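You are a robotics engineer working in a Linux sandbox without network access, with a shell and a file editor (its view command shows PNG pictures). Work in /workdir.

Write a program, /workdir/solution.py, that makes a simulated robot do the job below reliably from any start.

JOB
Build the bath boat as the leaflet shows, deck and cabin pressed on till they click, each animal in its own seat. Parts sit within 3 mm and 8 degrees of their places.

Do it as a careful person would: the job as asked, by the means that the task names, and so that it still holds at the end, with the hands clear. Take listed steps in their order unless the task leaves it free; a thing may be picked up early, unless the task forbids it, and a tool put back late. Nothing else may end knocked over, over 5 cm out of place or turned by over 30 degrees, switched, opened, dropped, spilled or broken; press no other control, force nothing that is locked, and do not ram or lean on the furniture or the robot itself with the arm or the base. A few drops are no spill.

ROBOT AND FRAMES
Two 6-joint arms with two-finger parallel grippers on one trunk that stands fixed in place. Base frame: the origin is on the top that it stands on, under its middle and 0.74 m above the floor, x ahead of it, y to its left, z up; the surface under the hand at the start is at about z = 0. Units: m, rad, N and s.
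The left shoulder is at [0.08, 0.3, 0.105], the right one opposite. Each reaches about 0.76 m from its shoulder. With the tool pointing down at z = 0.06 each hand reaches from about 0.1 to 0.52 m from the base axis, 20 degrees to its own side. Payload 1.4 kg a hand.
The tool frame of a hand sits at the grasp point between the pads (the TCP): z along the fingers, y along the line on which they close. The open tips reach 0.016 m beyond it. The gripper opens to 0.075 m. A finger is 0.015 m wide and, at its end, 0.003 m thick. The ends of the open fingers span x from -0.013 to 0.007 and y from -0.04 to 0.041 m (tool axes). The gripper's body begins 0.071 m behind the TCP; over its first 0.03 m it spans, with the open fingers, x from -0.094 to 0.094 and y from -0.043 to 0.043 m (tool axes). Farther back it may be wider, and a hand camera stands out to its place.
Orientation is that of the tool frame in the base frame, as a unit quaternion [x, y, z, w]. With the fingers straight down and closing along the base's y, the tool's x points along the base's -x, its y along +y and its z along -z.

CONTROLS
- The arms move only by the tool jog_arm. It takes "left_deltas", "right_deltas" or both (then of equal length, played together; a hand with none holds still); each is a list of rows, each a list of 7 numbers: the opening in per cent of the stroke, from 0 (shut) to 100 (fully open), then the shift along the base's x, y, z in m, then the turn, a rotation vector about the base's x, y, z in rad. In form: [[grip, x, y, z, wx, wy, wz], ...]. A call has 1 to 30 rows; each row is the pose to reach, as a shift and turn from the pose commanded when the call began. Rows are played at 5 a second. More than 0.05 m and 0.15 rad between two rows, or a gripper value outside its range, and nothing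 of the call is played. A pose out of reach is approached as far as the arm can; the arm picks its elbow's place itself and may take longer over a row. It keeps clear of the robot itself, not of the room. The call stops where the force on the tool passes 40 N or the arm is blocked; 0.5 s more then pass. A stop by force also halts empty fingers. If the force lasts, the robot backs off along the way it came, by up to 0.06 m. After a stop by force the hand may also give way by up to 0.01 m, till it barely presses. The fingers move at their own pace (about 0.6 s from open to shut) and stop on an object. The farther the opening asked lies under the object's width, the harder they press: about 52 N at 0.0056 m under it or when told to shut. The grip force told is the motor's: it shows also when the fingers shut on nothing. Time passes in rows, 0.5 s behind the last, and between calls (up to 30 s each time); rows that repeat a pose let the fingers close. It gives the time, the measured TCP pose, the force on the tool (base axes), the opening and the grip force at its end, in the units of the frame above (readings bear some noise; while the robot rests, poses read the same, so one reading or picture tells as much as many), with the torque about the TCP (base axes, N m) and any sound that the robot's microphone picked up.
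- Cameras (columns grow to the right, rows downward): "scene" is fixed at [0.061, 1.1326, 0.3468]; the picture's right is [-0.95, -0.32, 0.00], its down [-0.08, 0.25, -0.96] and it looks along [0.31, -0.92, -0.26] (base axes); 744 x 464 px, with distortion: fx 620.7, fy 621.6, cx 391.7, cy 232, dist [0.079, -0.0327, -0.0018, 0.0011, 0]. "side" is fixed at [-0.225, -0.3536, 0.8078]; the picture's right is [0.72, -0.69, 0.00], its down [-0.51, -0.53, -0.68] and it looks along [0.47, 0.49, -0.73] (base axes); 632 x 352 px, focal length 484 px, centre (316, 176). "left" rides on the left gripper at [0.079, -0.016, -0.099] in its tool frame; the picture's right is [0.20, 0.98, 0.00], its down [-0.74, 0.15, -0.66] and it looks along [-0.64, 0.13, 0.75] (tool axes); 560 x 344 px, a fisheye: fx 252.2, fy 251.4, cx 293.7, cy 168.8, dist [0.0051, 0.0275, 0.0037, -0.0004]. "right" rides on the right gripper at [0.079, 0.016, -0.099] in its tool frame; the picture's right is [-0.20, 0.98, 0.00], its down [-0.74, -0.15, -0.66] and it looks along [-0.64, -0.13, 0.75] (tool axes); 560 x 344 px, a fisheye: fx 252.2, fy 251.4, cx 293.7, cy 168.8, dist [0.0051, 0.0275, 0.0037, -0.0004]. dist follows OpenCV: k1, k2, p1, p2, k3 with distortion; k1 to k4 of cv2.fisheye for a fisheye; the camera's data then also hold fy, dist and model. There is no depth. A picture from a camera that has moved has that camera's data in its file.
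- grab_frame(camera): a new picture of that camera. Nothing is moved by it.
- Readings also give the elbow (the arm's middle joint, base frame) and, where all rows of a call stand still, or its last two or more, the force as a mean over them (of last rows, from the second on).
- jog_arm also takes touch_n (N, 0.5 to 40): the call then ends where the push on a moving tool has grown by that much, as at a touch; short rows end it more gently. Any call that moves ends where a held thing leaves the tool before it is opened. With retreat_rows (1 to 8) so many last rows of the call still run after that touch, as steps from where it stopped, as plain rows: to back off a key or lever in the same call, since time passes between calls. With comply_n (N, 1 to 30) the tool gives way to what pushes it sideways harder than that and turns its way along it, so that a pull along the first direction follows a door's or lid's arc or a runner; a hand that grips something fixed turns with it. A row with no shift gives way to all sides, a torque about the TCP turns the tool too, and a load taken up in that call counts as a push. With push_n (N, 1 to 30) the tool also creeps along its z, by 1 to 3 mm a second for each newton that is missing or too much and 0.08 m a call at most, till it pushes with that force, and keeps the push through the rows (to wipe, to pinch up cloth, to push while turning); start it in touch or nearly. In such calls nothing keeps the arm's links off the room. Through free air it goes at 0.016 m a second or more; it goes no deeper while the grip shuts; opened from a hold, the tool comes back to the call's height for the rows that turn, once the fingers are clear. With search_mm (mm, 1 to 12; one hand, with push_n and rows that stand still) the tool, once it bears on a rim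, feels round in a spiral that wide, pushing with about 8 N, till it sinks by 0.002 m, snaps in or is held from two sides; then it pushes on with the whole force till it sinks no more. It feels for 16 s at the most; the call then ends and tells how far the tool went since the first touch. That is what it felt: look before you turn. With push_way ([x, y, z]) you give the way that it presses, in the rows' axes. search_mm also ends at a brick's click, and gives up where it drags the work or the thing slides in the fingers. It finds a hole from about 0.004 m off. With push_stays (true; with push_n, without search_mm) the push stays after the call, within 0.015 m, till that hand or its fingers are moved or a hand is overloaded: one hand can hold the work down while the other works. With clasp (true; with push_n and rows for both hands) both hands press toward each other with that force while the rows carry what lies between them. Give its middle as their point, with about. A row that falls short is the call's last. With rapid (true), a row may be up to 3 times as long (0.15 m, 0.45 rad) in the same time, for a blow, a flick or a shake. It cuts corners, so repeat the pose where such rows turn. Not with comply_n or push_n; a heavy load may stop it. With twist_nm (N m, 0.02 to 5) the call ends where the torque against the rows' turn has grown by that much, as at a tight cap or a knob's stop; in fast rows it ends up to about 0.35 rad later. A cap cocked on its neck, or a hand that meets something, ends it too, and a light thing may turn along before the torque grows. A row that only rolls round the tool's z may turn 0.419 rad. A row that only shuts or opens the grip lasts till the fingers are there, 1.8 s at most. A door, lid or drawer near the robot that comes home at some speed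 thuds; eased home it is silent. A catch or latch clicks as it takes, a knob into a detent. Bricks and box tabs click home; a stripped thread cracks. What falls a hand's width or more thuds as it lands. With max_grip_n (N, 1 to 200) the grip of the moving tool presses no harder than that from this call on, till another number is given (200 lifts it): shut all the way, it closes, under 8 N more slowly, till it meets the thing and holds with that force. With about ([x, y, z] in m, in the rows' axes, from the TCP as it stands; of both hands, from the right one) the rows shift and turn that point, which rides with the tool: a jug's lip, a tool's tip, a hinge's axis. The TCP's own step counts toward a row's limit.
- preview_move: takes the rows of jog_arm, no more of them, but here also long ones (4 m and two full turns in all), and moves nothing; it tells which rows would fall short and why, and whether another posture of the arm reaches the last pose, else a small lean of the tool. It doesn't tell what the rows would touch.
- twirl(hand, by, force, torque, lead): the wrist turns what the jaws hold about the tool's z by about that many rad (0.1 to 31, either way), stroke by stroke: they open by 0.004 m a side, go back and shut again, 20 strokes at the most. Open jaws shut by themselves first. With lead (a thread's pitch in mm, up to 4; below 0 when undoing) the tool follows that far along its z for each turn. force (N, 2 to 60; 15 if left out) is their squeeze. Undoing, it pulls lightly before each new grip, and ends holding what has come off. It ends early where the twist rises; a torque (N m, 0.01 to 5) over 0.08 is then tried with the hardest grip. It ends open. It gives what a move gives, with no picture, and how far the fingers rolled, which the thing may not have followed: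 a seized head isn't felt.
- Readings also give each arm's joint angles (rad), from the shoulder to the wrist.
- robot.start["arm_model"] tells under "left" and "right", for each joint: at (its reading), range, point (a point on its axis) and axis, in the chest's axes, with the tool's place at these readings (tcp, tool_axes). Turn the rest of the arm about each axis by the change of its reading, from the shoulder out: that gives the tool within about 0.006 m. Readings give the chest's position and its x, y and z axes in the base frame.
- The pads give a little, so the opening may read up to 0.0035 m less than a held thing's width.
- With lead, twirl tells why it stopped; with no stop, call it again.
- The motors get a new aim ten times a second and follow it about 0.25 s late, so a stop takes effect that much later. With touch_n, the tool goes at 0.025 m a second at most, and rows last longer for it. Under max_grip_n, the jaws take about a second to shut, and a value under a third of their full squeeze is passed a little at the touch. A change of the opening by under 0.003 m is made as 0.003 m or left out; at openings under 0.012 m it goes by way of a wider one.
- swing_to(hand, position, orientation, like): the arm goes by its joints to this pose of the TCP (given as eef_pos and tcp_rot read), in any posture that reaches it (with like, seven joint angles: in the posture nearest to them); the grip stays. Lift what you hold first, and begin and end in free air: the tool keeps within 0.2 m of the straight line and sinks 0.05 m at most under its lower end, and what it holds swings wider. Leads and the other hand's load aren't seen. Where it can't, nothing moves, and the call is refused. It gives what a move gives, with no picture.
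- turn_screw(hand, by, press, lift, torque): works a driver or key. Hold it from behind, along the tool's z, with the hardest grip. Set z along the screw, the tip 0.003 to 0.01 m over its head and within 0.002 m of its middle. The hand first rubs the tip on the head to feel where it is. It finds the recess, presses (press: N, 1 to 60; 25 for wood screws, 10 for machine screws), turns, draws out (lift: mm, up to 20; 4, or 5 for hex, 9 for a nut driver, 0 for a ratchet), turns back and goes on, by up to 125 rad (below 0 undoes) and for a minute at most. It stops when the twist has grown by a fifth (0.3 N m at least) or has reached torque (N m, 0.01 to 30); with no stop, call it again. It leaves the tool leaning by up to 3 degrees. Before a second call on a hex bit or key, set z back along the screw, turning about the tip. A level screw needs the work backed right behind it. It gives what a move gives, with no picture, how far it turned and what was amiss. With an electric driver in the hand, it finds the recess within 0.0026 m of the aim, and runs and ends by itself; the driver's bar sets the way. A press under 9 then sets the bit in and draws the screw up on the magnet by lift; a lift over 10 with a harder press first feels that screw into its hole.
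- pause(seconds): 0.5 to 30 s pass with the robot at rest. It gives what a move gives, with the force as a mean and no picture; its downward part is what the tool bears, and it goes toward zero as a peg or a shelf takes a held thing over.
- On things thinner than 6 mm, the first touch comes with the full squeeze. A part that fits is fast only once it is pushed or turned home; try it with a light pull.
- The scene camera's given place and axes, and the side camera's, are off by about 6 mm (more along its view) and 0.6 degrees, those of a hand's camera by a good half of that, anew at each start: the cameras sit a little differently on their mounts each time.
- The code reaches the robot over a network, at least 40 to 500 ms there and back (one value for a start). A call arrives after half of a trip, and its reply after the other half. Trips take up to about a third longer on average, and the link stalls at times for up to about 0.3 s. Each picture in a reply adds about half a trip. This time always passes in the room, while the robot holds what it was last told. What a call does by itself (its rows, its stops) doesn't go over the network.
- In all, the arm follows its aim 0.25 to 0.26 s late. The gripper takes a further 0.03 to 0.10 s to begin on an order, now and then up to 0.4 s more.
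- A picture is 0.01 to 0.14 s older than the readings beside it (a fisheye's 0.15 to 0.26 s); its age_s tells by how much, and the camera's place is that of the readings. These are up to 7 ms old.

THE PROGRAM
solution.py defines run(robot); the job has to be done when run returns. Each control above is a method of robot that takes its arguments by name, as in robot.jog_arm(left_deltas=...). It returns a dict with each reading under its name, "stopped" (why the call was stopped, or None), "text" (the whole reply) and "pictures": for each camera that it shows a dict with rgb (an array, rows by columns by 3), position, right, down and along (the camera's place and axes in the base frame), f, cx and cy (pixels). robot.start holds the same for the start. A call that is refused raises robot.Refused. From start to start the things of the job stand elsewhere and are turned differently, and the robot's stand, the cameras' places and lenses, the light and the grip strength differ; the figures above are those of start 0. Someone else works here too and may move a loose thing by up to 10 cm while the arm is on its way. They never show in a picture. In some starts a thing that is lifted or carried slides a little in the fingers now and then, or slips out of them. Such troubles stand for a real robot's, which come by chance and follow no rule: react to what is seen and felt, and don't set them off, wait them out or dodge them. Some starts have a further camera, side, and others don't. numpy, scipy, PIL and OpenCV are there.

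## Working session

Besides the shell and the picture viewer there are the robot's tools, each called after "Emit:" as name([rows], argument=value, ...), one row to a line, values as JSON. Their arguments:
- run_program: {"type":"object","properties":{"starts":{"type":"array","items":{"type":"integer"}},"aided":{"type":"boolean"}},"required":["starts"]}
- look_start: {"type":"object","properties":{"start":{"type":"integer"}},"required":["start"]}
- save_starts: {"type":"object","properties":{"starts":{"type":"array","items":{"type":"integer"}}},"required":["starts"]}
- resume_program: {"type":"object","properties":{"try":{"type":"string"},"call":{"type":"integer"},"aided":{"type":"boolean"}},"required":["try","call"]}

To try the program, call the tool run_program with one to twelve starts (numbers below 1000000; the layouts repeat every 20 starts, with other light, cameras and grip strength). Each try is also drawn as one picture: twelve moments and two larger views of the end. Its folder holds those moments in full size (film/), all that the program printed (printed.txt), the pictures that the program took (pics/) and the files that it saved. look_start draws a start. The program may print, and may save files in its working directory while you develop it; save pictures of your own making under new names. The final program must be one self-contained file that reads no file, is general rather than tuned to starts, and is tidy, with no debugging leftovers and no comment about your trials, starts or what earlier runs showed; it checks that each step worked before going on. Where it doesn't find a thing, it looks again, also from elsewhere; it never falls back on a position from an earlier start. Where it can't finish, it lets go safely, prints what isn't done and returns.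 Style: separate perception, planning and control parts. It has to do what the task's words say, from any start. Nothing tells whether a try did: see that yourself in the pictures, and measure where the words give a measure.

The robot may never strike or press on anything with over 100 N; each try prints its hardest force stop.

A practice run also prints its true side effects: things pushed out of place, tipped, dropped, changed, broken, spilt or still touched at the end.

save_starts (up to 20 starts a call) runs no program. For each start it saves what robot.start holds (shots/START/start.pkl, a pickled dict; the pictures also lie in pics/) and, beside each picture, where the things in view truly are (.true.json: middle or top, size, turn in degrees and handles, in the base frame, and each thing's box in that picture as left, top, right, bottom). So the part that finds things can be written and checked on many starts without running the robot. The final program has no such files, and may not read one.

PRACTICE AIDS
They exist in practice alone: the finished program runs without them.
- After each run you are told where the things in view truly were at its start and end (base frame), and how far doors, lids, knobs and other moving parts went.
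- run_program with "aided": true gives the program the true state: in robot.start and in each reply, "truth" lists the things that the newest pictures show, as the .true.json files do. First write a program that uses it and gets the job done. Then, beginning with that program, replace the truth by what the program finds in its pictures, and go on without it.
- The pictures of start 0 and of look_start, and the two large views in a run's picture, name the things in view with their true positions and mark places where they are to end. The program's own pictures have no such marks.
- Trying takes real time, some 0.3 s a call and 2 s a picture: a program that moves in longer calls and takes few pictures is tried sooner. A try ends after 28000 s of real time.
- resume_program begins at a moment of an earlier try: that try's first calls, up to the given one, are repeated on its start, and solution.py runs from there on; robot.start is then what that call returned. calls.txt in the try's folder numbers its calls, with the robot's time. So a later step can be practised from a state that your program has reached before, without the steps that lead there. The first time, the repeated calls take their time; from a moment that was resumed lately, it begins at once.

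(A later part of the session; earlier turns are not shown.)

View /workdir/dev/v/a.png

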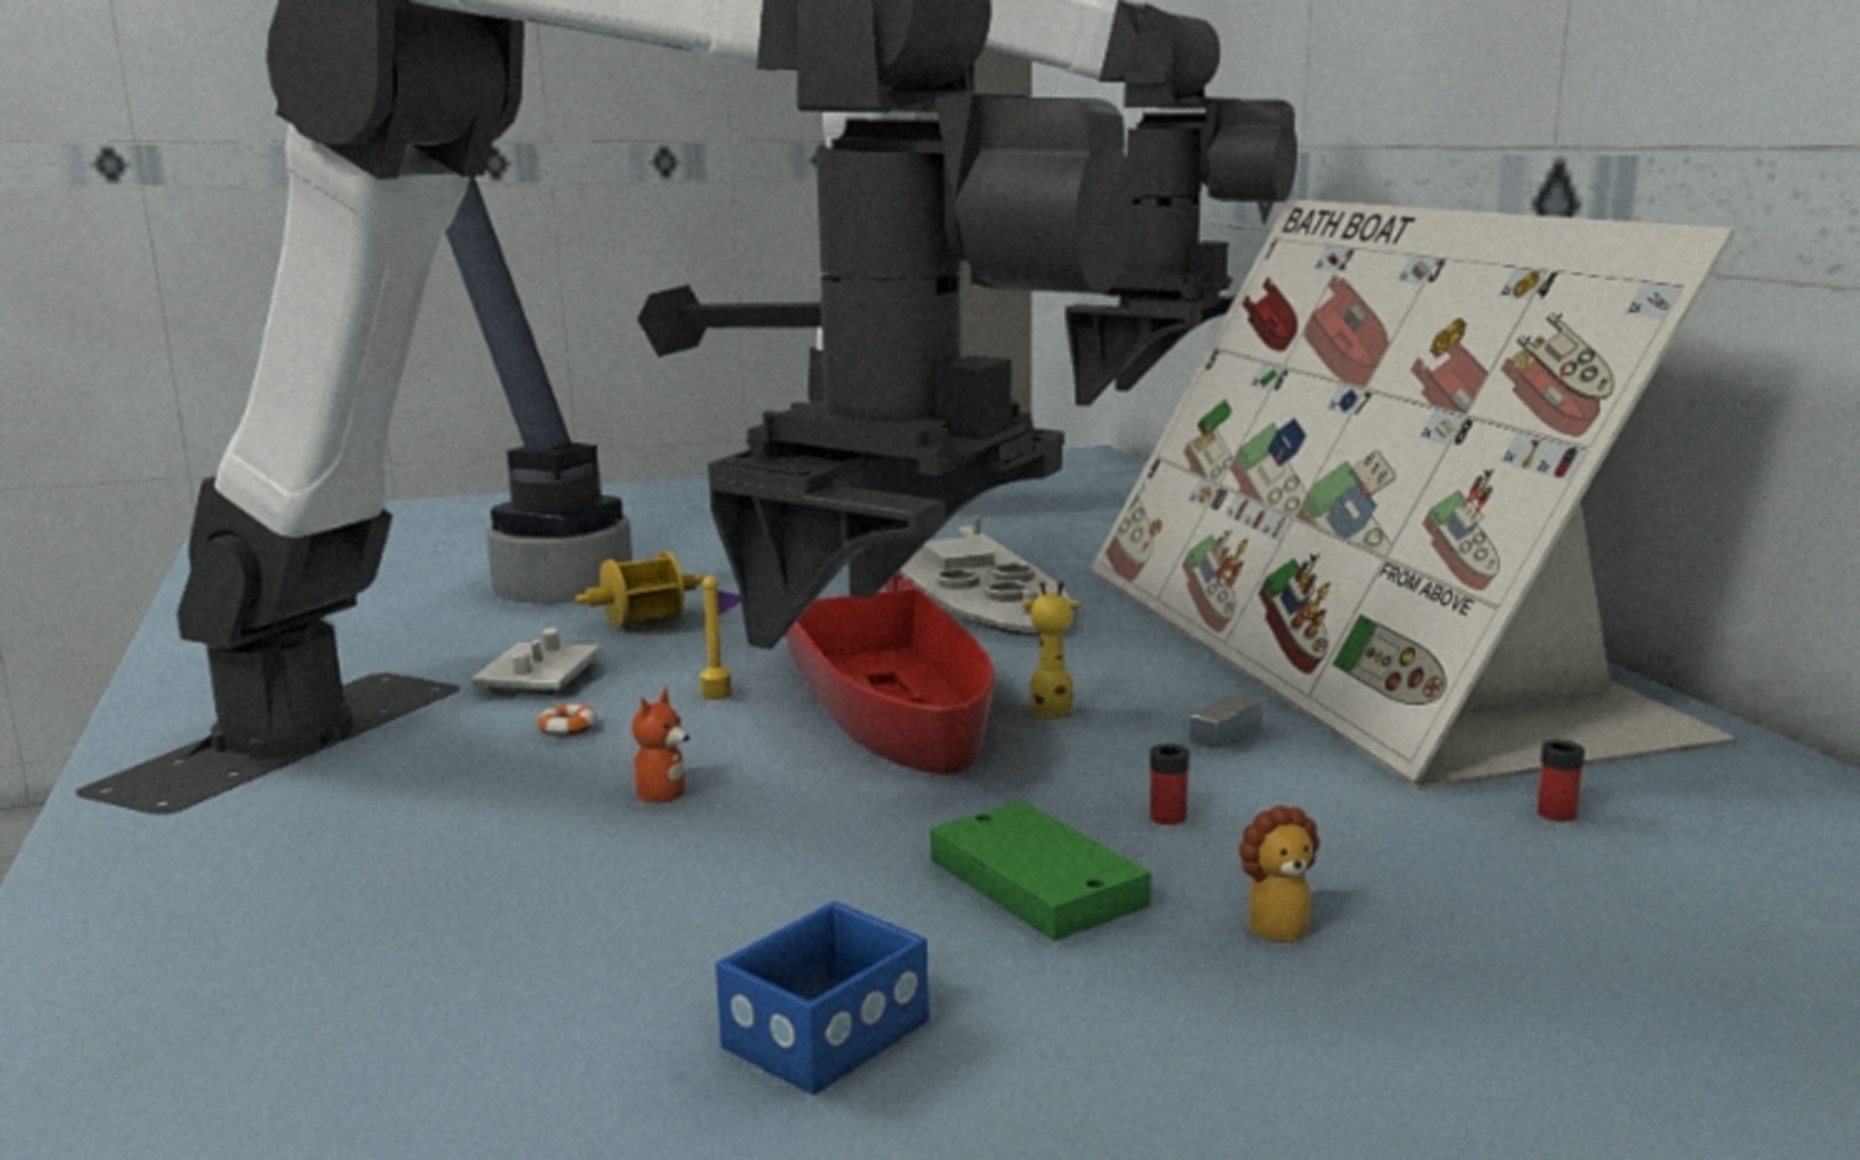

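View /workdir/dev/v/scene10.png

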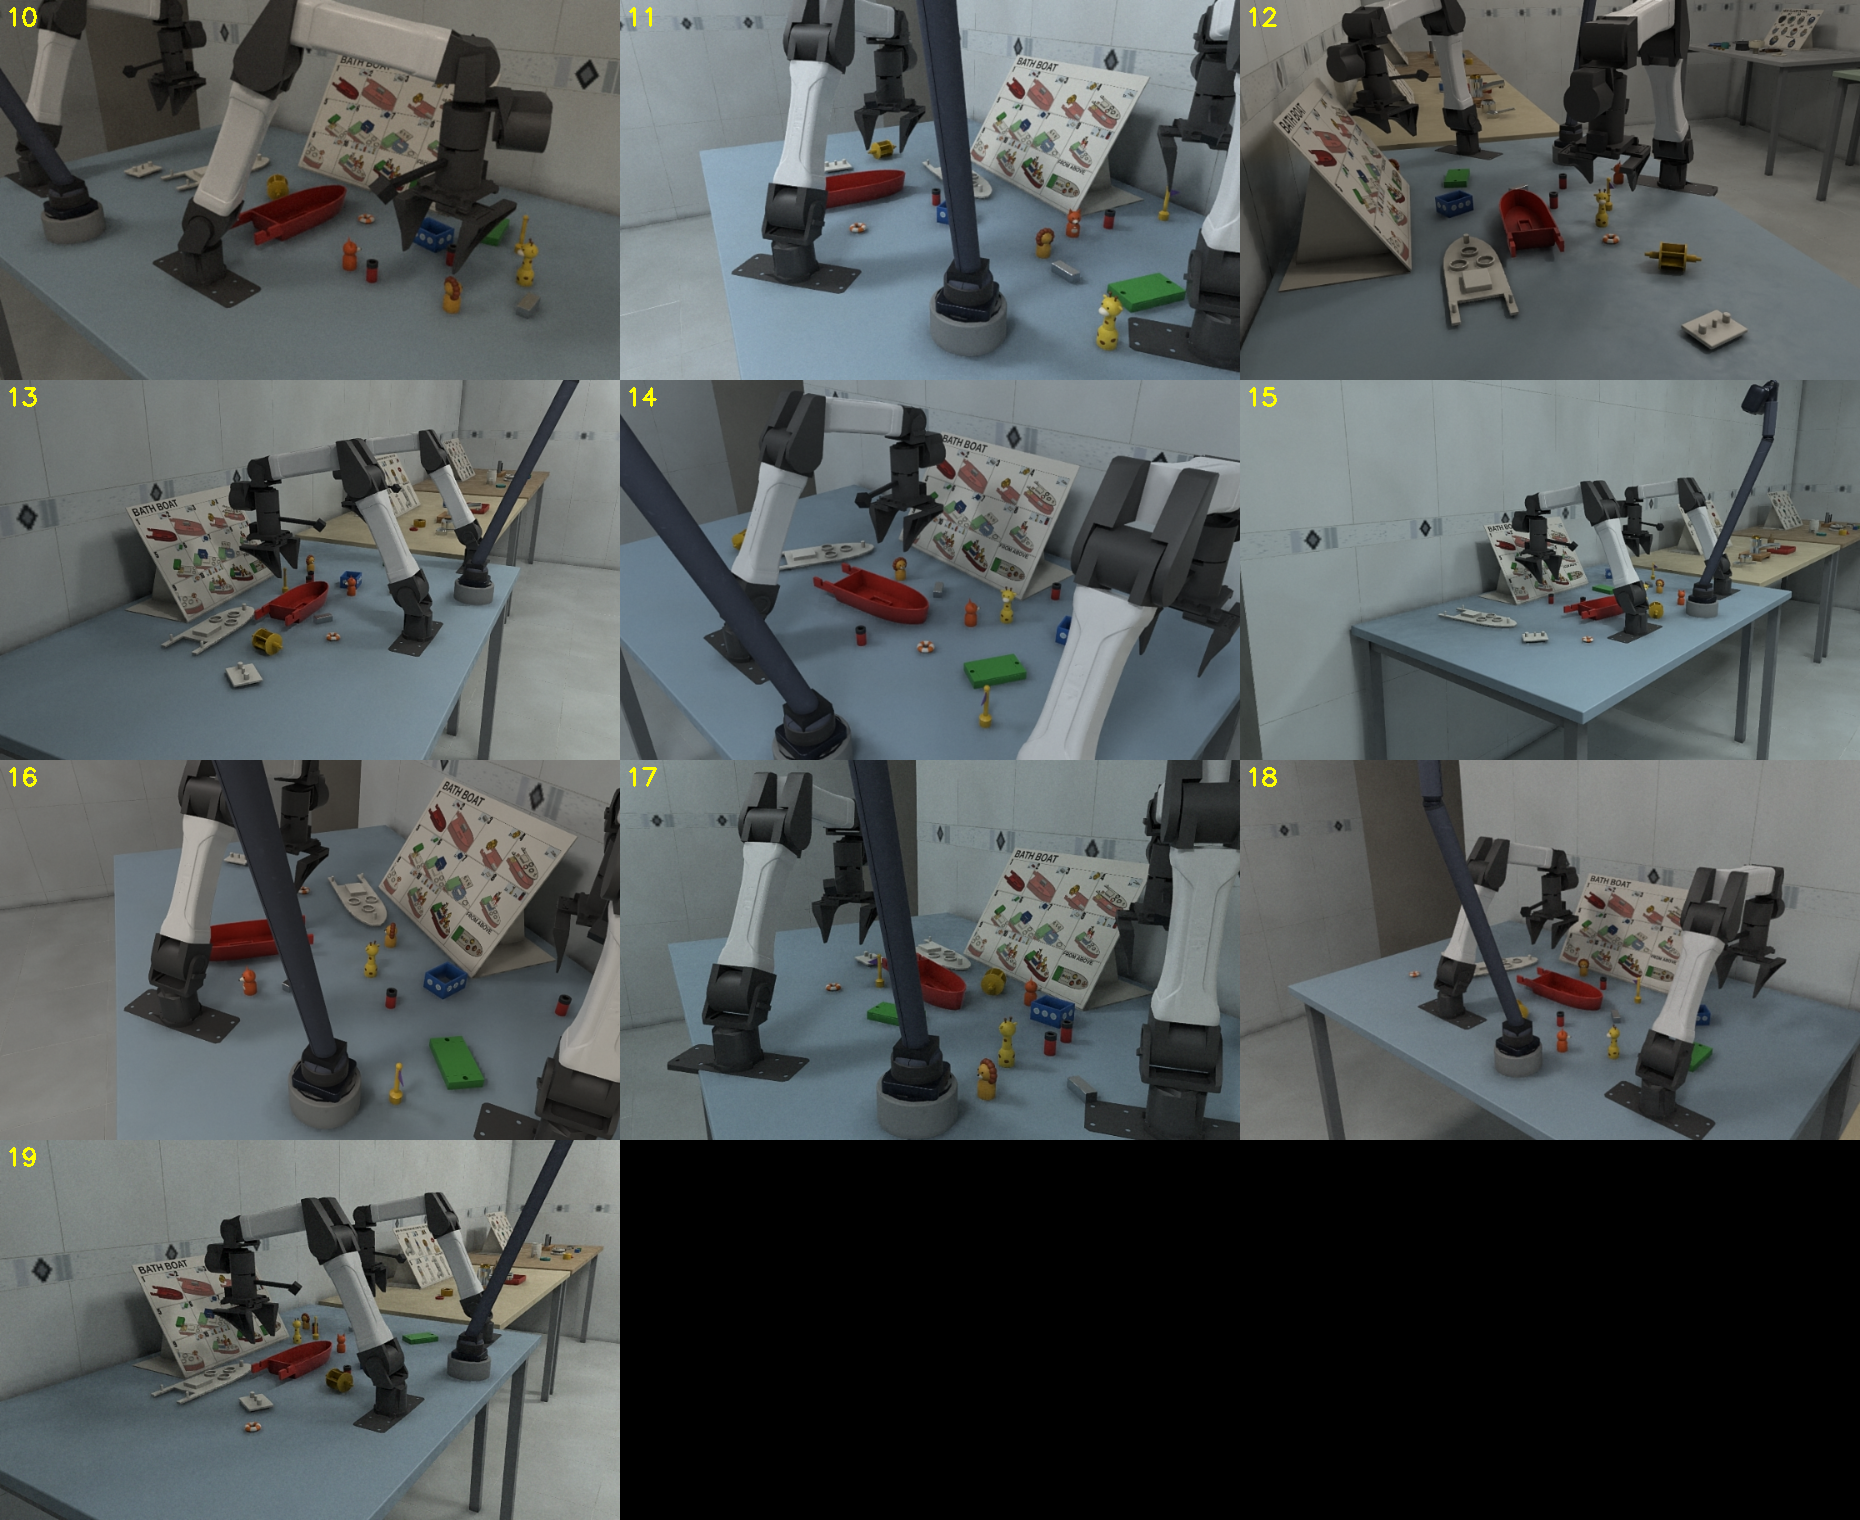

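```bash
cd /workdir
cat > dev/common.py <<'E'
import pickle,json,glob,numpy as np
def truth(i):
    T={}
    for f in glob.glob(f'/workdir/shots/{i}/pics/*.true.json'):
        for t in json.load(open(f))['things']:
            T[(t['name'],tuple(t['centre']))]=t
    return [t for k,t in sorted(T.items())]
def start(i): return pickle.load(open(f'/workdir/shots/{i}/start.pkl','rb'))
E
cd dev; python3 - <<'E'
from common import *
from scipy.spatial.transform import Rotation as R
np.set_printoptions(precision=4,suppress=True,linewidth=160)
for i in range(20):
    out=[]
    for t in truth(i):
        c=np.array(t['centre'][:2]); rl=np.linalg.norm(c-[.06,.3]); rr=np.linalg.norm(c-[.06,-.3])
        n=t['name'].split()[-1]
        if n=='hull': out.insert(0,f'HULL L{rl:.2f} R{rr:.2f} |')
        elif n!='leaflet' and (min(rl,rr)>0.47 or min(rl,rr)<0.17): out.append(f"{n} {'L' if rl<rr else 'R'}{min(rl,rr):.2f}")
    print(i,' '.join(out))
# canonical model at zero
for i in (0,5,10):
  for side in ('left','right'):
    m=start(i)['arm_model'][side]
    P=np.array(m['point']);A=np.array(m['axis']);q=np.array(m['at']);tcp=np.array(m['tcp']);Rt=np.array(m['tool_axes']).T
    q0=np.array([0,0,0,np.pi/2,np.pi/2,np.pi/2,0])
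    for j in range(7):
        if j==2: continue
        r=R.from_rotvec(A[j]/np.linalg.norm(A[j])*(q0[j]-q[j])).as_matrix()
        P[j+1:]=(P[j+1:]-P[j])@r.T+P[j];A[j+1:]=A[j+1:]@r.T;tcp=r@(tcp-P[j])+P[j];Rt=r@Rt
    if i==0: print(side,'\n',np.hstack([P,A]),'\n',Rt)
    print(tcp, P[5],P[6])
E
```

```text
0 HULL L0.28 R0.73 | mast L0.10 fox R0.47
1 HULL L0.49 R0.33 | weight R0.51 funnel R0.49 funnel R0.66 roof R0.14 lifebuoy R0.15 lion R0.55
2 HULL L0.39 R0.53 | deck L0.59 wheel L0.49
3 HULL L0.36 R0.57 | deck L0.56 funnel L0.50 lifebuoy L0.54 lion R0.14
4 HULL L0.36 R0.54 | deck L0.56 wheel L0.49
5 HULL L0.25 R0.49 | deck L0.53 mast R0.16 hood R0.16
6 HULL L0.39 R0.51 | deck L0.58 roof L0.54 mast R0.50 wheel L0.52
7 HULL L0.40 R0.49 | deck L0.55 roof L0.53 giraffe L0.11
8 HULL L0.35 R0.54 | funnel L0.14 roof L0.68
9 HULL L0.56 R0.49 | weight R0.10 deck R0.63 roof L0.69 wheel R0.69 lifebuoy L0.54
10 HULL L0.62 R0.23 | weight R0.49 mast R0.54 giraffe R0.50 hood R0.52
11 HULL L0.31 R0.73 | deck L0.49 roof L0.49 wheel L0.59 giraffe R0.13 lifebuoy L0.16 hood R0.12
12 HULL L0.41 R0.57 | deck L0.58 roof L0.57 fox L0.13
13 HULL L0.31 R0.66 | lion R0.52
14 HULL L0.27 R0.63 | cabin R0.48 funnel L0.61 giraffe L0.48
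15 HULL L0.20 R0.54 | deck L0.47 lifebuoy L0.16
16 HULL L0.23 R0.66 | deck L0.54 roof L0.67 fox L0.12 lifebuoy L0.51
17 HULL L0.41 R0.56 | weight R0.11 deck L0.61 roof L0.51 wheel R0.49
18 HULL L0.30 R0.52 |
19 HULL L0.33 R0.58 | funnel R0.50 mast R0.49 wheel L0.16 giraffe L0.54 lion R0.54
left 
 [[ 0.06    0.3    -0.0409  0.      0.     -1.    ]
 [ 0.08    0.3    -0.     -0.      1.      0.    ]
 [ 0.08    0.3    -0.      0.      0.      0.    ]
 [ 0.08    0.3     0.264  -0.      1.      0.    ]
 [ 0.325   0.3     0.3241 -0.      1.      0.    ]
 [ 0.3645  0.3001  0.25    1.     -0.      0.0001]
 [ 0.325   0.3     0.2148 -0.0001 -0.      1.    ]] 
 [[-1.     -0.0001  0.0001]
 [-0.      1.      0.    ]
 [-0.0002  0.     -1.    ]]
[0.281  0.3    0.0837] [0.3645 0.3001 0.25  ] [0.325  0.3    0.2148]
right 
 [[ 0.06   -0.3    -0.0409  0.      0.      1.    ]
 [ 0.08   -0.3     0.     -0.0001  1.      0.    ]
 [ 0.08   -0.3     0.      0.      0.      0.    ]
 [ 0.0799 -0.3     0.264  -0.0001  1.      0.    ]
 [ 0.325  -0.3     0.324  -0.0001  1.     -0.    ]
 [ 0.3645 -0.3     0.25   -1.     -0.0001 -0.    ]
 [ 0.325  -0.3     0.2148  0.      0.     -1.    ]] 
 [[-1.     -0.0001  0.    ]
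 [-0.0001  1.      0.    ]
 [-0.0001  0.0001 -1.    ]]
[ 0.281  -0.3     0.0837] [ 0.3645 -0.3     0.25  ] [ 0.325  -0.3     0.2148]
[0.281  0.3    0.0837] [0.3645 0.3    0.25  ] [0.325  0.3    0.2147]
[ 0.2809 -0.3     0.0838] [ 0.3645 -0.3     0.2501] [ 0.325  -0.3     0.2148]
[0.281  0.3    0.0838] [0.3645 0.3    0.25  ] [0.325  0.3    0.2147]
[ 0.281  -0.3     0.0837] [ 0.3645 -0.3     0.25  ] [ 0.325  -0.3     0.2147]
```

```bash
cd /workdir; mkdir -p src; cat > dev/kin0.py <<'E'
import numpy as np, time, pickle, os, sys
from scipy.spatial.transform import Rotation as Rot
np.set_printoptions(precision=4,suppress=True,linewidth=170)
def rv(v): return Rot.from_rotvec(v).as_matrix()
def rlog(R): return Rot.from_matrix(R).as_rotvec()
def Rx(a): c,s=np.cos(a),np.sin(a); return np.array([[1,0,0],[0,c,-s],[0,s,c]])
def Ry(a): c,s=np.cos(a),np.sin(a); return np.array([[c,0,s],[0,1,0],[-s,0,c]])
def Rz(a): c,s=np.cos(a),np.sin(a); return np.array([[c,-s,0],[s,c,0],[0,0,1]])
def pose(R=np.eye(3),p=(0,0,0)):
    T=np.eye(4);T[:3,:3]=R;T[:3,3]=p;return T
def inv(T): return pose(T[:3,:3].T,-T[:3,:3].T@T[:3,3])
def wrap(a): return (a+np.pi)%(2*np.pi)-np.pi
DOWN=np.diag([-1.,1,-1])
SG={'left':1,'right':-1}
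LO=np.array([-2.583,-1.5359,0.035,-1.5359,0.035,-2.0595]);HI=np.array([3.019,2.0595,3.054,1.5359,3.1067,2.0595])
L1=0.264;L2=np.hypot(.245,.06);A2=np.arctan2(.06,.245)
def fk(side,q,all=False):
    s=SG[side];R1=Rz(-s*q[0]);sh=np.array([.06,.3*s,.105])+R1@[.02,0,0]
    el=sh+R1@Ry(q[1])@[0,0,L1]
    w=el+R1@Ry(q[1]+q[2]-np.pi/2)@[.245,0,.06]
    R4=R1@Ry(q[1]+q[2]+q[3]-np.pi)
    W=w+R4@[0,0,-.074]
    R=R4@Rx(s*(q[4]-np.pi/2))@Rz(s*q[5])@DOWN
    T=pose(R,W+R@[.044,0,.1663])
    return (T,sh,el,w,W) if all else T
def ik(side,T):
    s=SG[side];R=T[:3,:3];W=T[:3,3]-R@[.044,0,.1663]
    d=W-[.06,.3*s,.105];az=np.arctan2(d[1],d[0])
    M=Rz(-az)@R@DOWN
    b=np.arcsin(-M[1,2]);a=np.arctan2(M[0,2],M[2,2]);c=np.arctan2(M[1,0],M[1,1])
    x=np.hypot(d[0],d[1])-.02+.074*np.sin(a);z=d[2]+.074*np.cos(a)
    cs=(x*x+z*z-L1*L1-L2*L2)/(2*L1*L2)
    if abs(cs)>1: return None
    e=np.arccos(cs)
    q2=np.arctan2(x,z)-np.arctan2(L2*np.sin(e),L1+L2*cs);q3=e+A2
    q=np.array([-s*az,q2,q3,wrap(a+np.pi-q2-q3),s*b+np.pi/2,s*c])
    if np.any(q<LO) or np.any(q>HI): return None
    return q
def rd(r,side): return pose(Rot.from_quat(r[side+'_tcp_rot']).as_matrix(),r[side+'_eef_pos'])
def rq(r,side): return np.delete(r[side+'_joint angles'],2)
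def toolpose(side,p,tilt=0,spin=0):
    """tool down, leaned outward by tilt, spun about own axis by spin relative to the arm's plane"""
    s=SG[side];az=np.arctan2(p[1]-.3*s,p[0]-.06)
    for _ in range(8):
        R=Rz(az)@Ry(-tilt)@Rz(spin)@DOWN
        W=np.array(p)-R@[.044,0,.1663];az=np.arctan2(W[1]-.3*s,W[0]-.06)
    return pose(R,p)
class Bot:
    def __init__(s,robot):
        s.r=robot;s.last=robot.start;s.cmd={k:rd(robot.start,k) for k in SG};s.grip={k:100 for k in SG};s.log=[]
    def T(s,side): return rd(s.last,side)
    def q(s,side): return rq(s.last,side)
    def rows(s,side,Ts,grip=None,**kw):
        if grip is not None: s.grip[side]=grip
        for i in range(0,len(Ts),30):
            C=s.cmd[side];ch=Ts[i:i+30]
            rows=[[float(s.grip[side])]+list(map(float,T[:3,3]-C[:3,3]))+list(map(float,rlog(T[:3,:3]@C[:3,:3].T))) for T in ch]
            s.last=s.r.jog_arm(**{side+'_deltas':rows},**kw);s.cmd[side]=ch[-1]
            if s.last['stopped']:
                print('STOP',s.last['stopped']);s.cmd[side]=s.T(side);break
        return s.last
    def line(s,side,T,step=.03,rstep=.12,hold=0,**kw):
        C=s.cmd[side];d=T[:3,3]-C[:3,3];w=rlog(T[:3,:3]@C[:3,:3].T)
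        n=int(max(1,np.ceil(np.linalg.norm(d)/step),np.ceil(np.linalg.norm(w)/rstep)))
        return s.rows(side,[pose(rv(w*k/n)@C[:3,:3],C[:3,3]+d*k/n) for k in range(1,n+1)]+[T]*hold,**kw)
    def joint(s,side,T,**kw):
        q0=ik(side,s.cmd[side]);q1=ik(side,T)
        if q0 is None:q0=s.q(side)
        if q1 is None: print('unreachable',T[:3,3]);return None
        n=1
        while True:
            Ts=[s.cmd[side]]+[fk(side,q0+(q1-q0)*k/n) for k in range(1,n+1)]
            if all(np.linalg.norm(a[:3,3]-b[:3,3])<.04 and np.linalg.norm(rlog(a[:3,:3]@b[:3,:3].T))<.14 for a,b in zip(Ts,Ts[1:])):break
            n+=1
        return s.rows(side,Ts[1:],**kw)
    def shot(s,cam,tag=''):
        r=s.r.grab_frame(camera=cam)
        d={k:v for k,v in r.items() if k!='text'};d['tag']=tag;d['cmd']={k:v.copy() for k,v in s.cmd.items()};s.log.append(d);return r
    def save(s,name='log.pkl'): pickle.dump(s.log,open(name,'wb'))
E
cd dev; python3 - <<'E'
from kin0 import *
from common import *
for i in (0,10):
  s=start(i)
  for side in SG:
    q=rq(s,side);T=fk(side,q);print(q,ik(side,T),T[:3,3]-rd(s,side)[:3,3],rlog(T[:3,:3]@rd(s,side)[:3,:3].T))
q=np.array([.3,.5,1.2,.9,1.2,.8])
for side in SG: print(ik(side,fk(side,q)))
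for z in (.02,.06,.1,.14,.18,.22,.26):
    print(z,[ (t,[round(r,2) for r in np.arange(0.02,.8,.01) if ik('left',toolpose('left',[.06+r,.3,z],np.radians(t))) is not None][::1000] ,[round(r,2) for r in np.arange(0.02,.8,.01) if ik('left',toolpose('left',[.06+r,.3,z],np.radians(t))) is not None][-1:]) for t in (0,15,30,45)].__repr__().replace('np.float64',''))
E
cd /workdir; cat dev/kin0.py > solution.py; cat >> solution.py <<'E'
def run(robot):
    print(os.cpu_count(),os.getcwd(),sys.version,[m for m in dir(robot) if not m.startswith('_')])
    b=Bot(robot)
    t=time.time()
    r=b.line('left',pose(b.cmd['left'][:3,:3],b.cmd['left'][:3,3]+[-.05,0,.03]))
    print(time.time()-t,r['text'],list(r.keys()),list(r['pictures'].keys()))
    t=time.time();r=b.shot('left');print(time.time()-t,r['text'],list(r.keys()),list(r['pictures'].keys()))
    for y,x,z,tl in [(.46,.53,.27,50),(.35,.53,.27,50),(.24,.53,.27,50),(.24,.51,.20,50),(.35,.51,.20,50),(.46,.51,.2,50),(.46,.49,.15,45),(.35,.49,.15,45),(.24,.49,.15,45)]:
        t=time.time()
        r=b.joint('left',toolpose('left',[x,y,z],np.radians(tl)))
        if r is None: continue
        print(time.time()-t,r['time_s'],b.cmd['left'][:3,3],b.T('left')[:3,3],r['left_wrist_force'])
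        b.shot('left')
    b.save()
E
```

```text
[0.009 0.442 1.323 1.389 1.559 0.014] [0.009 0.442 1.323 1.389 1.559 0.014] [-0.      0.0003 -0.0001] [ 0.0003  0.0005 -0.0009]
[0.009 0.452 1.283 1.428 1.56  0.014] [0.009 0.452 1.283 1.428 1.56  0.014] [-0.0002  0.0003  0.0002] [0.0006 0.0015 0.0009]
[0.01  0.44  1.332 1.384 1.559 0.014] [0.01  0.44  1.332 1.384 1.559 0.014] [-0.0005  0.0002 -0.0003] [0.0004 0.0025 0.0001]
[-1.089  0.389  1.391  1.363  1.58  -1.073] [-1.089  0.389  1.391  1.363  1.58  -1.073] [ 0.0003 -0.0001 -0.0001] [0.0009 0.0008 0.    ]
[0.3 0.5 1.2 0.9 1.2 0.8]
[0.3 0.5 1.2 0.9 1.2 0.8]
0.02 [(0, [(0.02)], [(0.46)]), (15, [(0.02)], [(0.53)]), (30, [(0.06)], [(0.59)]), (45, [(0.13)], [(0.66)])]
0.06 [(0, [(0.02)], [(0.44)]), (15, [(0.02)], [(0.51)]), (30, [(0.05)], [(0.58)]), (45, [(0.11)], [(0.65)])]
0.1 [(0, [(0.04)], [(0.41)]), (15, [(0.04)], [(0.49)]), (30, [(0.05)], [(0.56)]), (45, [(0.09)], [(0.63)])]
0.14 [(0, [(0.09)], [(0.36)]), (15, [(0.06)], [(0.47)]), (30, [(0.05)], [(0.54)]), (45, [(0.09)], [(0.61)])]
0.18 [(0, [(0.22)], [(0.23)]), (15, [(0.1)], [(0.43)]), (30, [(0.07)], [(0.51)]), (45, [(0.09)], [(0.59)])]
0.22 [(0, [], []), (15, [(0.17)], [(0.36)]), (30, [(0.1)], [(0.48)]), (45, [(0.09)], [(0.56)])]
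0.26 [(0, [], []), (15, [], []), (30, [(0.14)], [(0.44)]), (45, [(0.09)], [(0.53)])]
```

Emit:
run_program(starts=[0], aided=true)

```text
start 0: the program ran to its end; ended at 16 s after 20 calls; force stops 0; side effects: none; picture: runs/002_start0/film.png
truly, at the start (base frame, m): boat hull middle [0.333, 0.373, 0.02], turned 91.0 degrees; ballast weight middle [0.497, 0.14, 0.008], turned 137.0 degrees; paddle wheel middle [0.303, 0.645, 0.022], turned -134.0 degrees; wheel hood middle [0.299, -0.211, 0.008], turned 70.0 degrees; cabin roof middle [0.13, 0.501, 0.012], turned -113.0 degrees; boat funnel middle [0.415, 0.322, 0.017], turned -146.0 degrees; boat funnel middle [0.244, 0.216, 0.017], turned 137.0 degrees; flag mast middle [0.14, 0.248, 0.034], turned 21.0 degrees; toy lifebuoy middle [0.445, 0.228, 0.005], turned 14.0 degrees; toy lion middle [0.367, 0.022, 0.026], turned 24.0 degrees; toy giraffe middle [0.371, 0.17, 0.035], turned -10.0 degrees; toy fox middle [0.434, -0.014, 0.027], turned 153.0 degrees; boat deck middle [0.476, 0.501, 0.013], turned -92.0 degrees; boat cabin middle [0.462, -0.08, 0.017], turned 89.0 degrees; boat leaflet middle [0.66, 0.348, 0.133], turned -90.0 degrees
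truly, at the end (base frame, m): boat hull middle [0.333, 0.373, 0.02], turned 91.0 degrees; ballast weight middle [0.497, 0.14, 0.008], turned 137.0 degrees; paddle wheel middle [0.303, 0.645, 0.022], turned -134.0 degrees; wheel hood middle [0.299, -0.211, 0.008], turned 70.0 degrees; cabin roof middle [0.13, 0.501, 0.012], turned -113.0 degrees; boat funnel middle [0.415, 0.322, 0.017], turned -146.0 degrees; boat funnel middle [0.244, 0.216, 0.017], turned 137.0 degrees; flag mast middle [0.14, 0.248, 0.034], turned 21.0 degrees; toy lifebuoy middle [0.445, 0.228, 0.005], turned 14.0 degrees; toy lion middle [0.367, 0.022, 0.026], turned 24.0 degrees; toy giraffe middle [0.371, 0.17, 0.035], turned -10.0 degrees; toy fox middle [0.434, -0.014, 0.027], turned 153.0 degrees; boat deck middle [0.476, 0.501, 0.013], turned -92.0 degrees; boat cabin middle [0.462, -0.08, 0.017], turned 89.0 degrees; boat leaflet middle [0.66, 0.348, 0.133], turned -90.0 degrees
2 /workdir/runs/002_start0 3.13.15 (main, Aug  5 2026, 12:25:43) [GCC 15.3.0] ['Refused', 'start']
0.2841458320617676 time_s: 1.0
left_eef_pos: [0.3541, 0.294, 0.1481]
left_tcp_rot: [-0.002, 1.0, -0.006, 0.003]
left_wrist_force: [2.1, -0.2, 1.9]
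left_wrist_torque: [0.0, -0.08, 0.03]
left_width: 0.0751
left_grip_force: 0.1
left_joint angles: [0.01, 0.253, 0.0, 1.447, 1.436, 1.559, 0.016]
left_elbow: [0.146, 0.2991, 0.361]
right_eef_pos: [0.398, -0.2946, 0.1221]
right_tcp_rot: [0.003, 1.0, 0.005, -0.01]
right_wrist_force: [0.4, 0.8, 0.0]
right_wrist_torque: [-0.01, -0.01, 0.0]
right_width: 0.0751
right_grip_force: 0.1
right_joint angles: [0.009, 0.452, 0.0, 1.283, 1.426, 1.56, 0.014]
right_elbow: [0.1951, -0.2988, 0.3419]
left joints allow a turn about the tool's z of: [2.094, -2.094]
chest position: [-0.0, -0.0001, 0.105]
chest axes: [[1.0, 0.0, 0.0], [0.0, 1.0, 0.0], [0.0, 0.0, 1.0]] ['stopped', 'text', 'time_s', 'left_eef_pos', 'left_tcp_rot', 'left_wrist_force', 'left_wrist_torque', 'left_width', 'left_grip_force', 'left_joint angles', 'left_elbow', 'right_eef_pos', 'right_tcp_rot', 'right_wrist_force', 'right_wrist_torque', 'right_width', 'right_grip_force', 'right_joint angles', 'right_elbow', "left joints allow a turn about the tool's z of", 'chest position', 'chest axes', 'truth', 'pictures'] []
0.5484790802001953 taken ['stopped', 'text', 'taken', 'truth', 'pictures'] ['left']
0.646496057510376 3.5 [0.53 0.46 0.27] [0.5211 0.4553 0.2706] [-3.6, -1.6, -2.7]
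0.31349802017211914 5.0 [0.53 0.35 0.27] [0.5305 0.35   0.2667] [4.9, 0.0, 4.4]
0.326901912689209 6.6 [0.53 0.24 0.27] [0.5298 0.2378 0.263 ] [0.5, -0.6, 0.4]
0.3073294162750244 7.9 [0.51 0.24 0.2 ] [0.503  0.2409 0.183 ] [3.2, -0.4, 1.9]
0.3614480495452881 9.6 [0.51 0.35 0.2 ] [0.511  0.3501 0.1937] [3.8, 0.6, 1.6]
0.4075655937194824 11.1 [0.51 0.46 0.2 ] [0.5088 0.4603 0.2023] [-4.4, -0.3, -2.9]
0.274716854095459 12.4 [0.49 0.46 0.15] [0.4889 0.4563 0.1529] [1.2, -0.5, 1.8]
0.33048033714294434 13.9 [0.49 0.35 0.15] [0.4906 0.3509 0.1452] [4.1, 0.2, 1.3]
0.39044785499572754 15.5 [0.49 0.24 0.15] [0.4896 0.2409 0.1446] [3.3, -0.9, 1.1]
```

```bash
cd /workdir; ls runs/002_start0 runs/002_start0/pics; cat runs/002_start0/calls.txt | head -8; python3 - <<'E'
import cv2,glob,numpy as np,pickle
L=pickle.load(open('runs/002_start0/log.pkl','rb'))
print(L[0]['truth'][0], L[0]['taken'])
ims=[cv2.rotate(l['pictures']['left']['rgb'][:,:,::-1],cv2.ROTATE_180) for l in L[1:]]
cv2.imwrite('dev/v/a.png',np.vstack([np.hstack(ims[k:k+3]) for k in (0,3,6)]))
E
```

```text
runs/002_start0:
calls.txt
film
film.png
log.pkl
pics
printed.txt
solution.py

runs/002_start0/pics:
000_left.json
000_left.png
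000_right.json
000_right.png
000_scene.json
000_scene.png
000_side.json
000_side.png
002_left.json
002_left.png
004_left.json
004_left.png
007_left.json
007_left.png
009_left.json
009_left.png
011_left.json
011_left.png
013_left.json
013_left.png
016_left.json
016_left.png
018_left.json
018_left.png
020_left.json
020_left.png
022_left.json
022_left.png
1 1.0 s jog_arm
2 1.2 s grab_frame
3 3.5 s jog_arm
4 3.7 s grab_frame
5 5.0 s jog_arm
6 5.2 s grab_frame
7 6.6 s jog_arm
8 6.7 s grab_frame
{'name': 'boat hull', 'centre': [0.333, 0.373, 0.02], 'size': [0.265, 0.092, 0.04], 'yaw': 91.0, 'tilt': 0, 'foot_top_z': [0.0, 0.04]} 
```

View /workdir/dev/v/a.png

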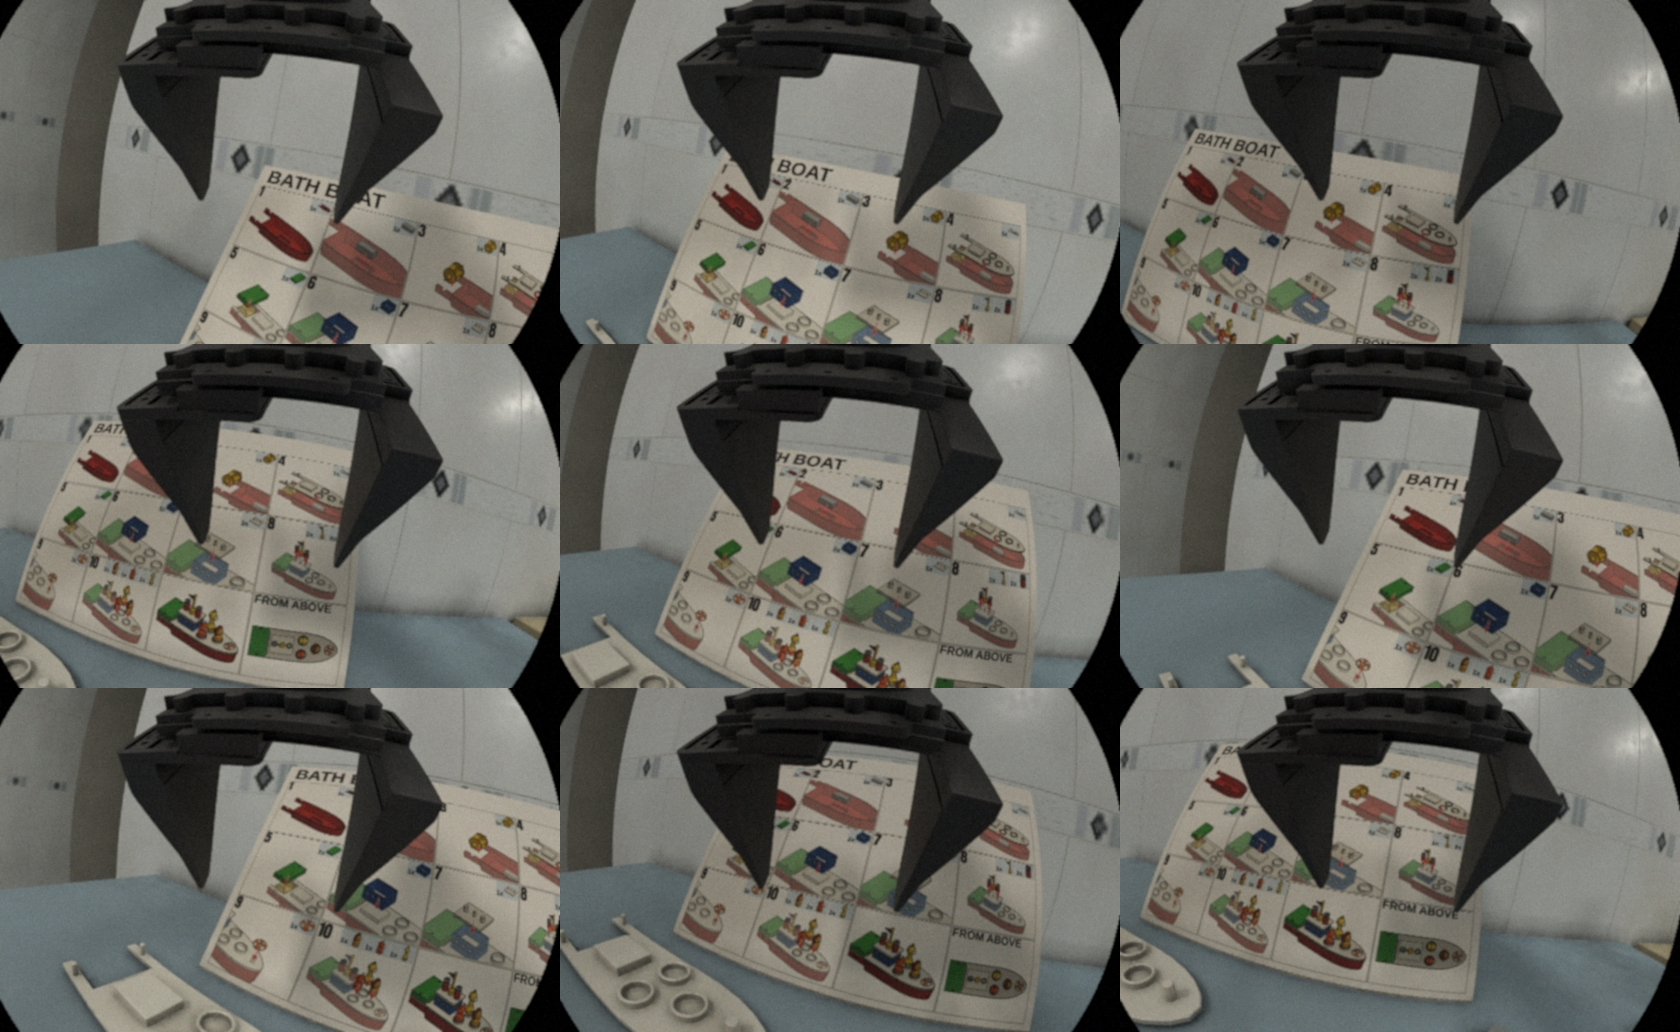

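```bash
cd /workdir; python3 - <<'E'
import cv2,numpy as np
rows=[]
for i in range(20):
    r=[]
    for c in ('left','right'):
        im=cv2.imread(f'shots/{i}/pics/000_{c}.png')
        r.append(cv2.resize(im[105:215,170:400],None,fx=1,fy=1))
        cv2.putText(r[-1],f'{i}{c[0]}',(2,14),0,.5,(0,255,255),1)
    rows.append(np.hstack(r))
cv2.imwrite('dev/v/a.png',np.vstack([np.hstack(rows[k:k+4]) for k in range(0,20,4)]))
E
```

```text
(no output)
```

View /workdir/dev/v/a.png

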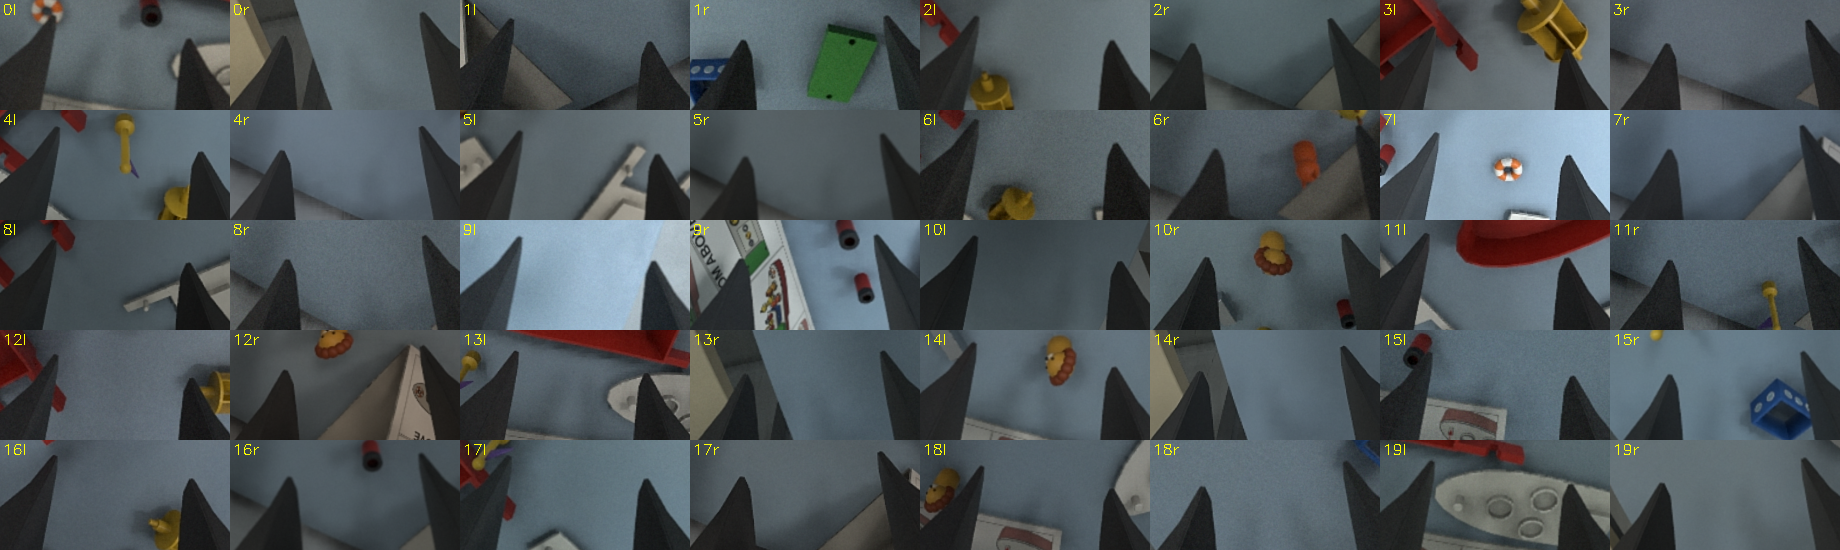

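```bash
cd /workdir; cat dev/kin0.py > solution.py; cat >> solution.py <<'E'
def run(robot):
    b=Bot(robot)
    lf=[t for t in robot.start['truth'] if 'leaflet' in t['name']][0]
    F=pose(Rz(np.radians(lf['yaw']+90)),[lf['centre'][0],lf['centre'][1],0])  # x: away from reader
    b.line('left',pose(b.cmd['left'][:3,:3],b.cmd['left'][:3,3]+[-.05,0,.03]))
    a=np.radians(30);up=np.array([np.sin(a),0,np.cos(a)]);n=np.array([-np.cos(a),0,np.sin(a)])
    first=True
    for s_,ys in [(.25,(.16,.06,-.05,-.15)),(.165,(-.15,-.05,.06,.16)),(.09,(.16,.06,-.05,-.15))]:
      for y in ys:
        p=np.array([-.0965,y,0])+up*s_+n*.045
        tl=np.radians(45 if s_>.2 else 38 if s_>.1 else 28)
        T=F@pose(Ry(-tl)@DOWN,p)
        if first: b.joint('left',F@pose(Ry(-tl)@DOWN,p+n*.05));first=False
        if ik('left',T) is None: print('no',s_,y);continue
        b.line('left',T)
        print(b.cmd['left'][:3,3],b.T('left')[:3,3])
        b.shot('left')
    b.save()
E
```

```text
(no output)
```

Emit:
run_program(starts=[13], aided=true)

```text
start 13: the program ran to its end; ended at 13 s after 15 calls; force stops 0; side effects: none; picture: runs/003_start13/film.png
truly, at the start (base frame, m): boat hull middle [0.366, 0.29, 0.02], turned -90.0 degrees; ballast weight middle [0.283, 0.324, 0.008], turned -125.0 degrees; paddle wheel middle [0.316, 0.517, 0.022], turned -106.0 degrees; wheel hood middle [0.276, -0.201, 0.008], turned -27.0 degrees; cabin roof middle [0.292, 0.636, 0.012], turned 140.0 degrees; boat funnel middle [0.447, 0.079, 0.017], turned -169.0 degrees; boat funnel middle [0.428, 0.124, 0.017], turned 81.0 degrees; flag mast middle [0.464, 0.195, 0.034], turned -58.0 degrees; toy lifebuoy middle [0.22, 0.401, 0.005], turned -35.0 degrees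; toy lion middle [0.498, -0.014, 0.026], turned 169.0 degrees; toy giraffe middle [0.202, 0.058, 0.035], turned 45.0 degrees; toy fox middle [0.302, 0.124, 0.027], turned 39.0 degrees; boat deck middle [0.477, 0.473, 0.013], turned -89.0 degrees; boat cabin middle [0.331, 0.052, 0.017], turned 99.0 degrees; boat leaflet middle [0.664, 0.271, 0.133], turned -88.0 degrees
truly, at the end (base frame, m): boat hull middle [0.366, 0.29, 0.02], turned -90.0 degrees; ballast weight middle [0.283, 0.324, 0.008], turned -125.0 degrees; paddle wheel middle [0.316, 0.517, 0.022], turned -106.0 degrees; wheel hood middle [0.276, -0.201, 0.008], turned -27.0 degrees; cabin roof middle [0.292, 0.636, 0.012], turned 140.0 degrees; boat funnel middle [0.447, 0.079, 0.017], turned -169.0 degrees; boat funnel middle [0.428, 0.124, 0.017], turned 81.0 degrees; flag mast middle [0.464, 0.195, 0.034], turned -58.0 degrees; toy lifebuoy middle [0.22, 0.401, 0.005], turned -35.0 degrees; toy lion middle [0.498, -0.014, 0.026], turned 169.0 degrees; toy giraffe middle [0.202, 0.058, 0.035], turned 45.0 degrees; toy fox middle [0.302, 0.124, 0.027], turned 39.0 degrees; boat deck middle [0.477, 0.473, 0.013], turned -89.0 degrees; boat cabin middle [0.331, 0.052, 0.017], turned 99.0 degrees; boat leaflet middle [0.664, 0.271, 0.133], turned -88.0 degrees
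unreachable [0.6047 0.429  0.264 ]
no 0.25 0.16
no 0.25 0.06
no 0.25 -0.05
no 0.25 -0.15
no 0.165 -0.15
[0.6128 0.2192 0.1654] [0.6115 0.2205 0.1728]
[0.609  0.3291 0.1654] [0.6081 0.3316 0.1519]
[0.6055 0.4291 0.1654] [0.6071 0.4321 0.1731]
[0.568  0.4277 0.1004] [0.5653 0.424  0.0864]
[0.5715 0.3278 0.1004] [0.5694 0.3261 0.0862]
[0.5753 0.2179 0.1004] [0.5766 0.215  0.1113]
[0.5788 0.1179 0.1004] [0.5872 0.1133 0.1141]
```

```bash
cd /workdir; cat >> dev/common.py <<'E'
import cv2
def camT(p):
    from kin0 import pose
    R=np.array([p['right'],p['down'],p['along']]).T;u,_,v=np.linalg.svd(R);return pose(u@v,p['position'])
def proj(p,Pc):
    x,y,z=Pc[...,0],Pc[...,1],Pc[...,2]
    if p.get('model')=='fisheye':
        r=np.hypot(x,y)+1e-12;t=np.arctan2(r,z);k=p['dist'];t2=t*t
        s=t*(1+t2*(k[0]+t2*(k[1]+t2*(k[2]+t2*k[3]))))/r
        return np.stack([p['f']*x*s+p['cx'],p['fy']*y*s+p['cy']],-1)
    x=x/z;y=y/z
    if 'dist' in p:
        k=p['dist'];r2=x*x+y*y;s=1+r2*(k[0]+r2*(k[1]+r2*k[4]))
        x,y=x*s+2*k[2]*x*y+k[3]*(r2+2*x*x),y*s+k[2]*(r2+2*y*y)+2*k[3]*x*y
    return np.stack([p['f']*x+p['cx'],p.get('fy',p['f'])*y+p['cy']],-1)
def rectify(p,o,ex,ey,w,h,C=None):
    C=camT(p) if C is None else C
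    g=np.asarray(o)+np.arange(w)[None,:,None]*np.asarray(ex)+np.arange(h)[:,None,None]*np.asarray(ey)
    uv=proj(p,(g-C[:3,3])@C[:3,:3]).astype(np.float32)
    return cv2.remap(p['rgb'][:,:,::-1].copy(),uv[...,0],uv[...,1],cv2.INTER_CUBIC)
E
cd dev; python3 - <<'E'
from common import *
from kin0 import *
L=pickle.load(open('../runs/003_start13/log.pkl','rb'))
F=pose(Rz(np.radians(2)),[.664,.271,0]);a=np.radians(30);up=F[:3,:3]@np.array([np.sin(a),0,np.cos(a)]);ey=F[:3,1]
o=(F@[-.0965,0,0,1])[:3]
ims=[]
for l,(y,s) in zip([L[k] for k in (2,1,0,3,4,6)],[(.21,.2),(.12,.2),(0.,.2),(.21,.11),(.11,.11),(-.01,.11)]):
    r=.00025
    ims.append(rectify(l['pictures']['left'],o+ey*y+up*s,-ey*r,-up*r,880,480))
im=np.vstack([np.hstack(ims[k:k+2]) for k in (0,2,4)])
cv2.imwrite('v/a.png',np.clip(im*1.4,0,255).astype(np.uint8))
E
```

```text
(no output)
```

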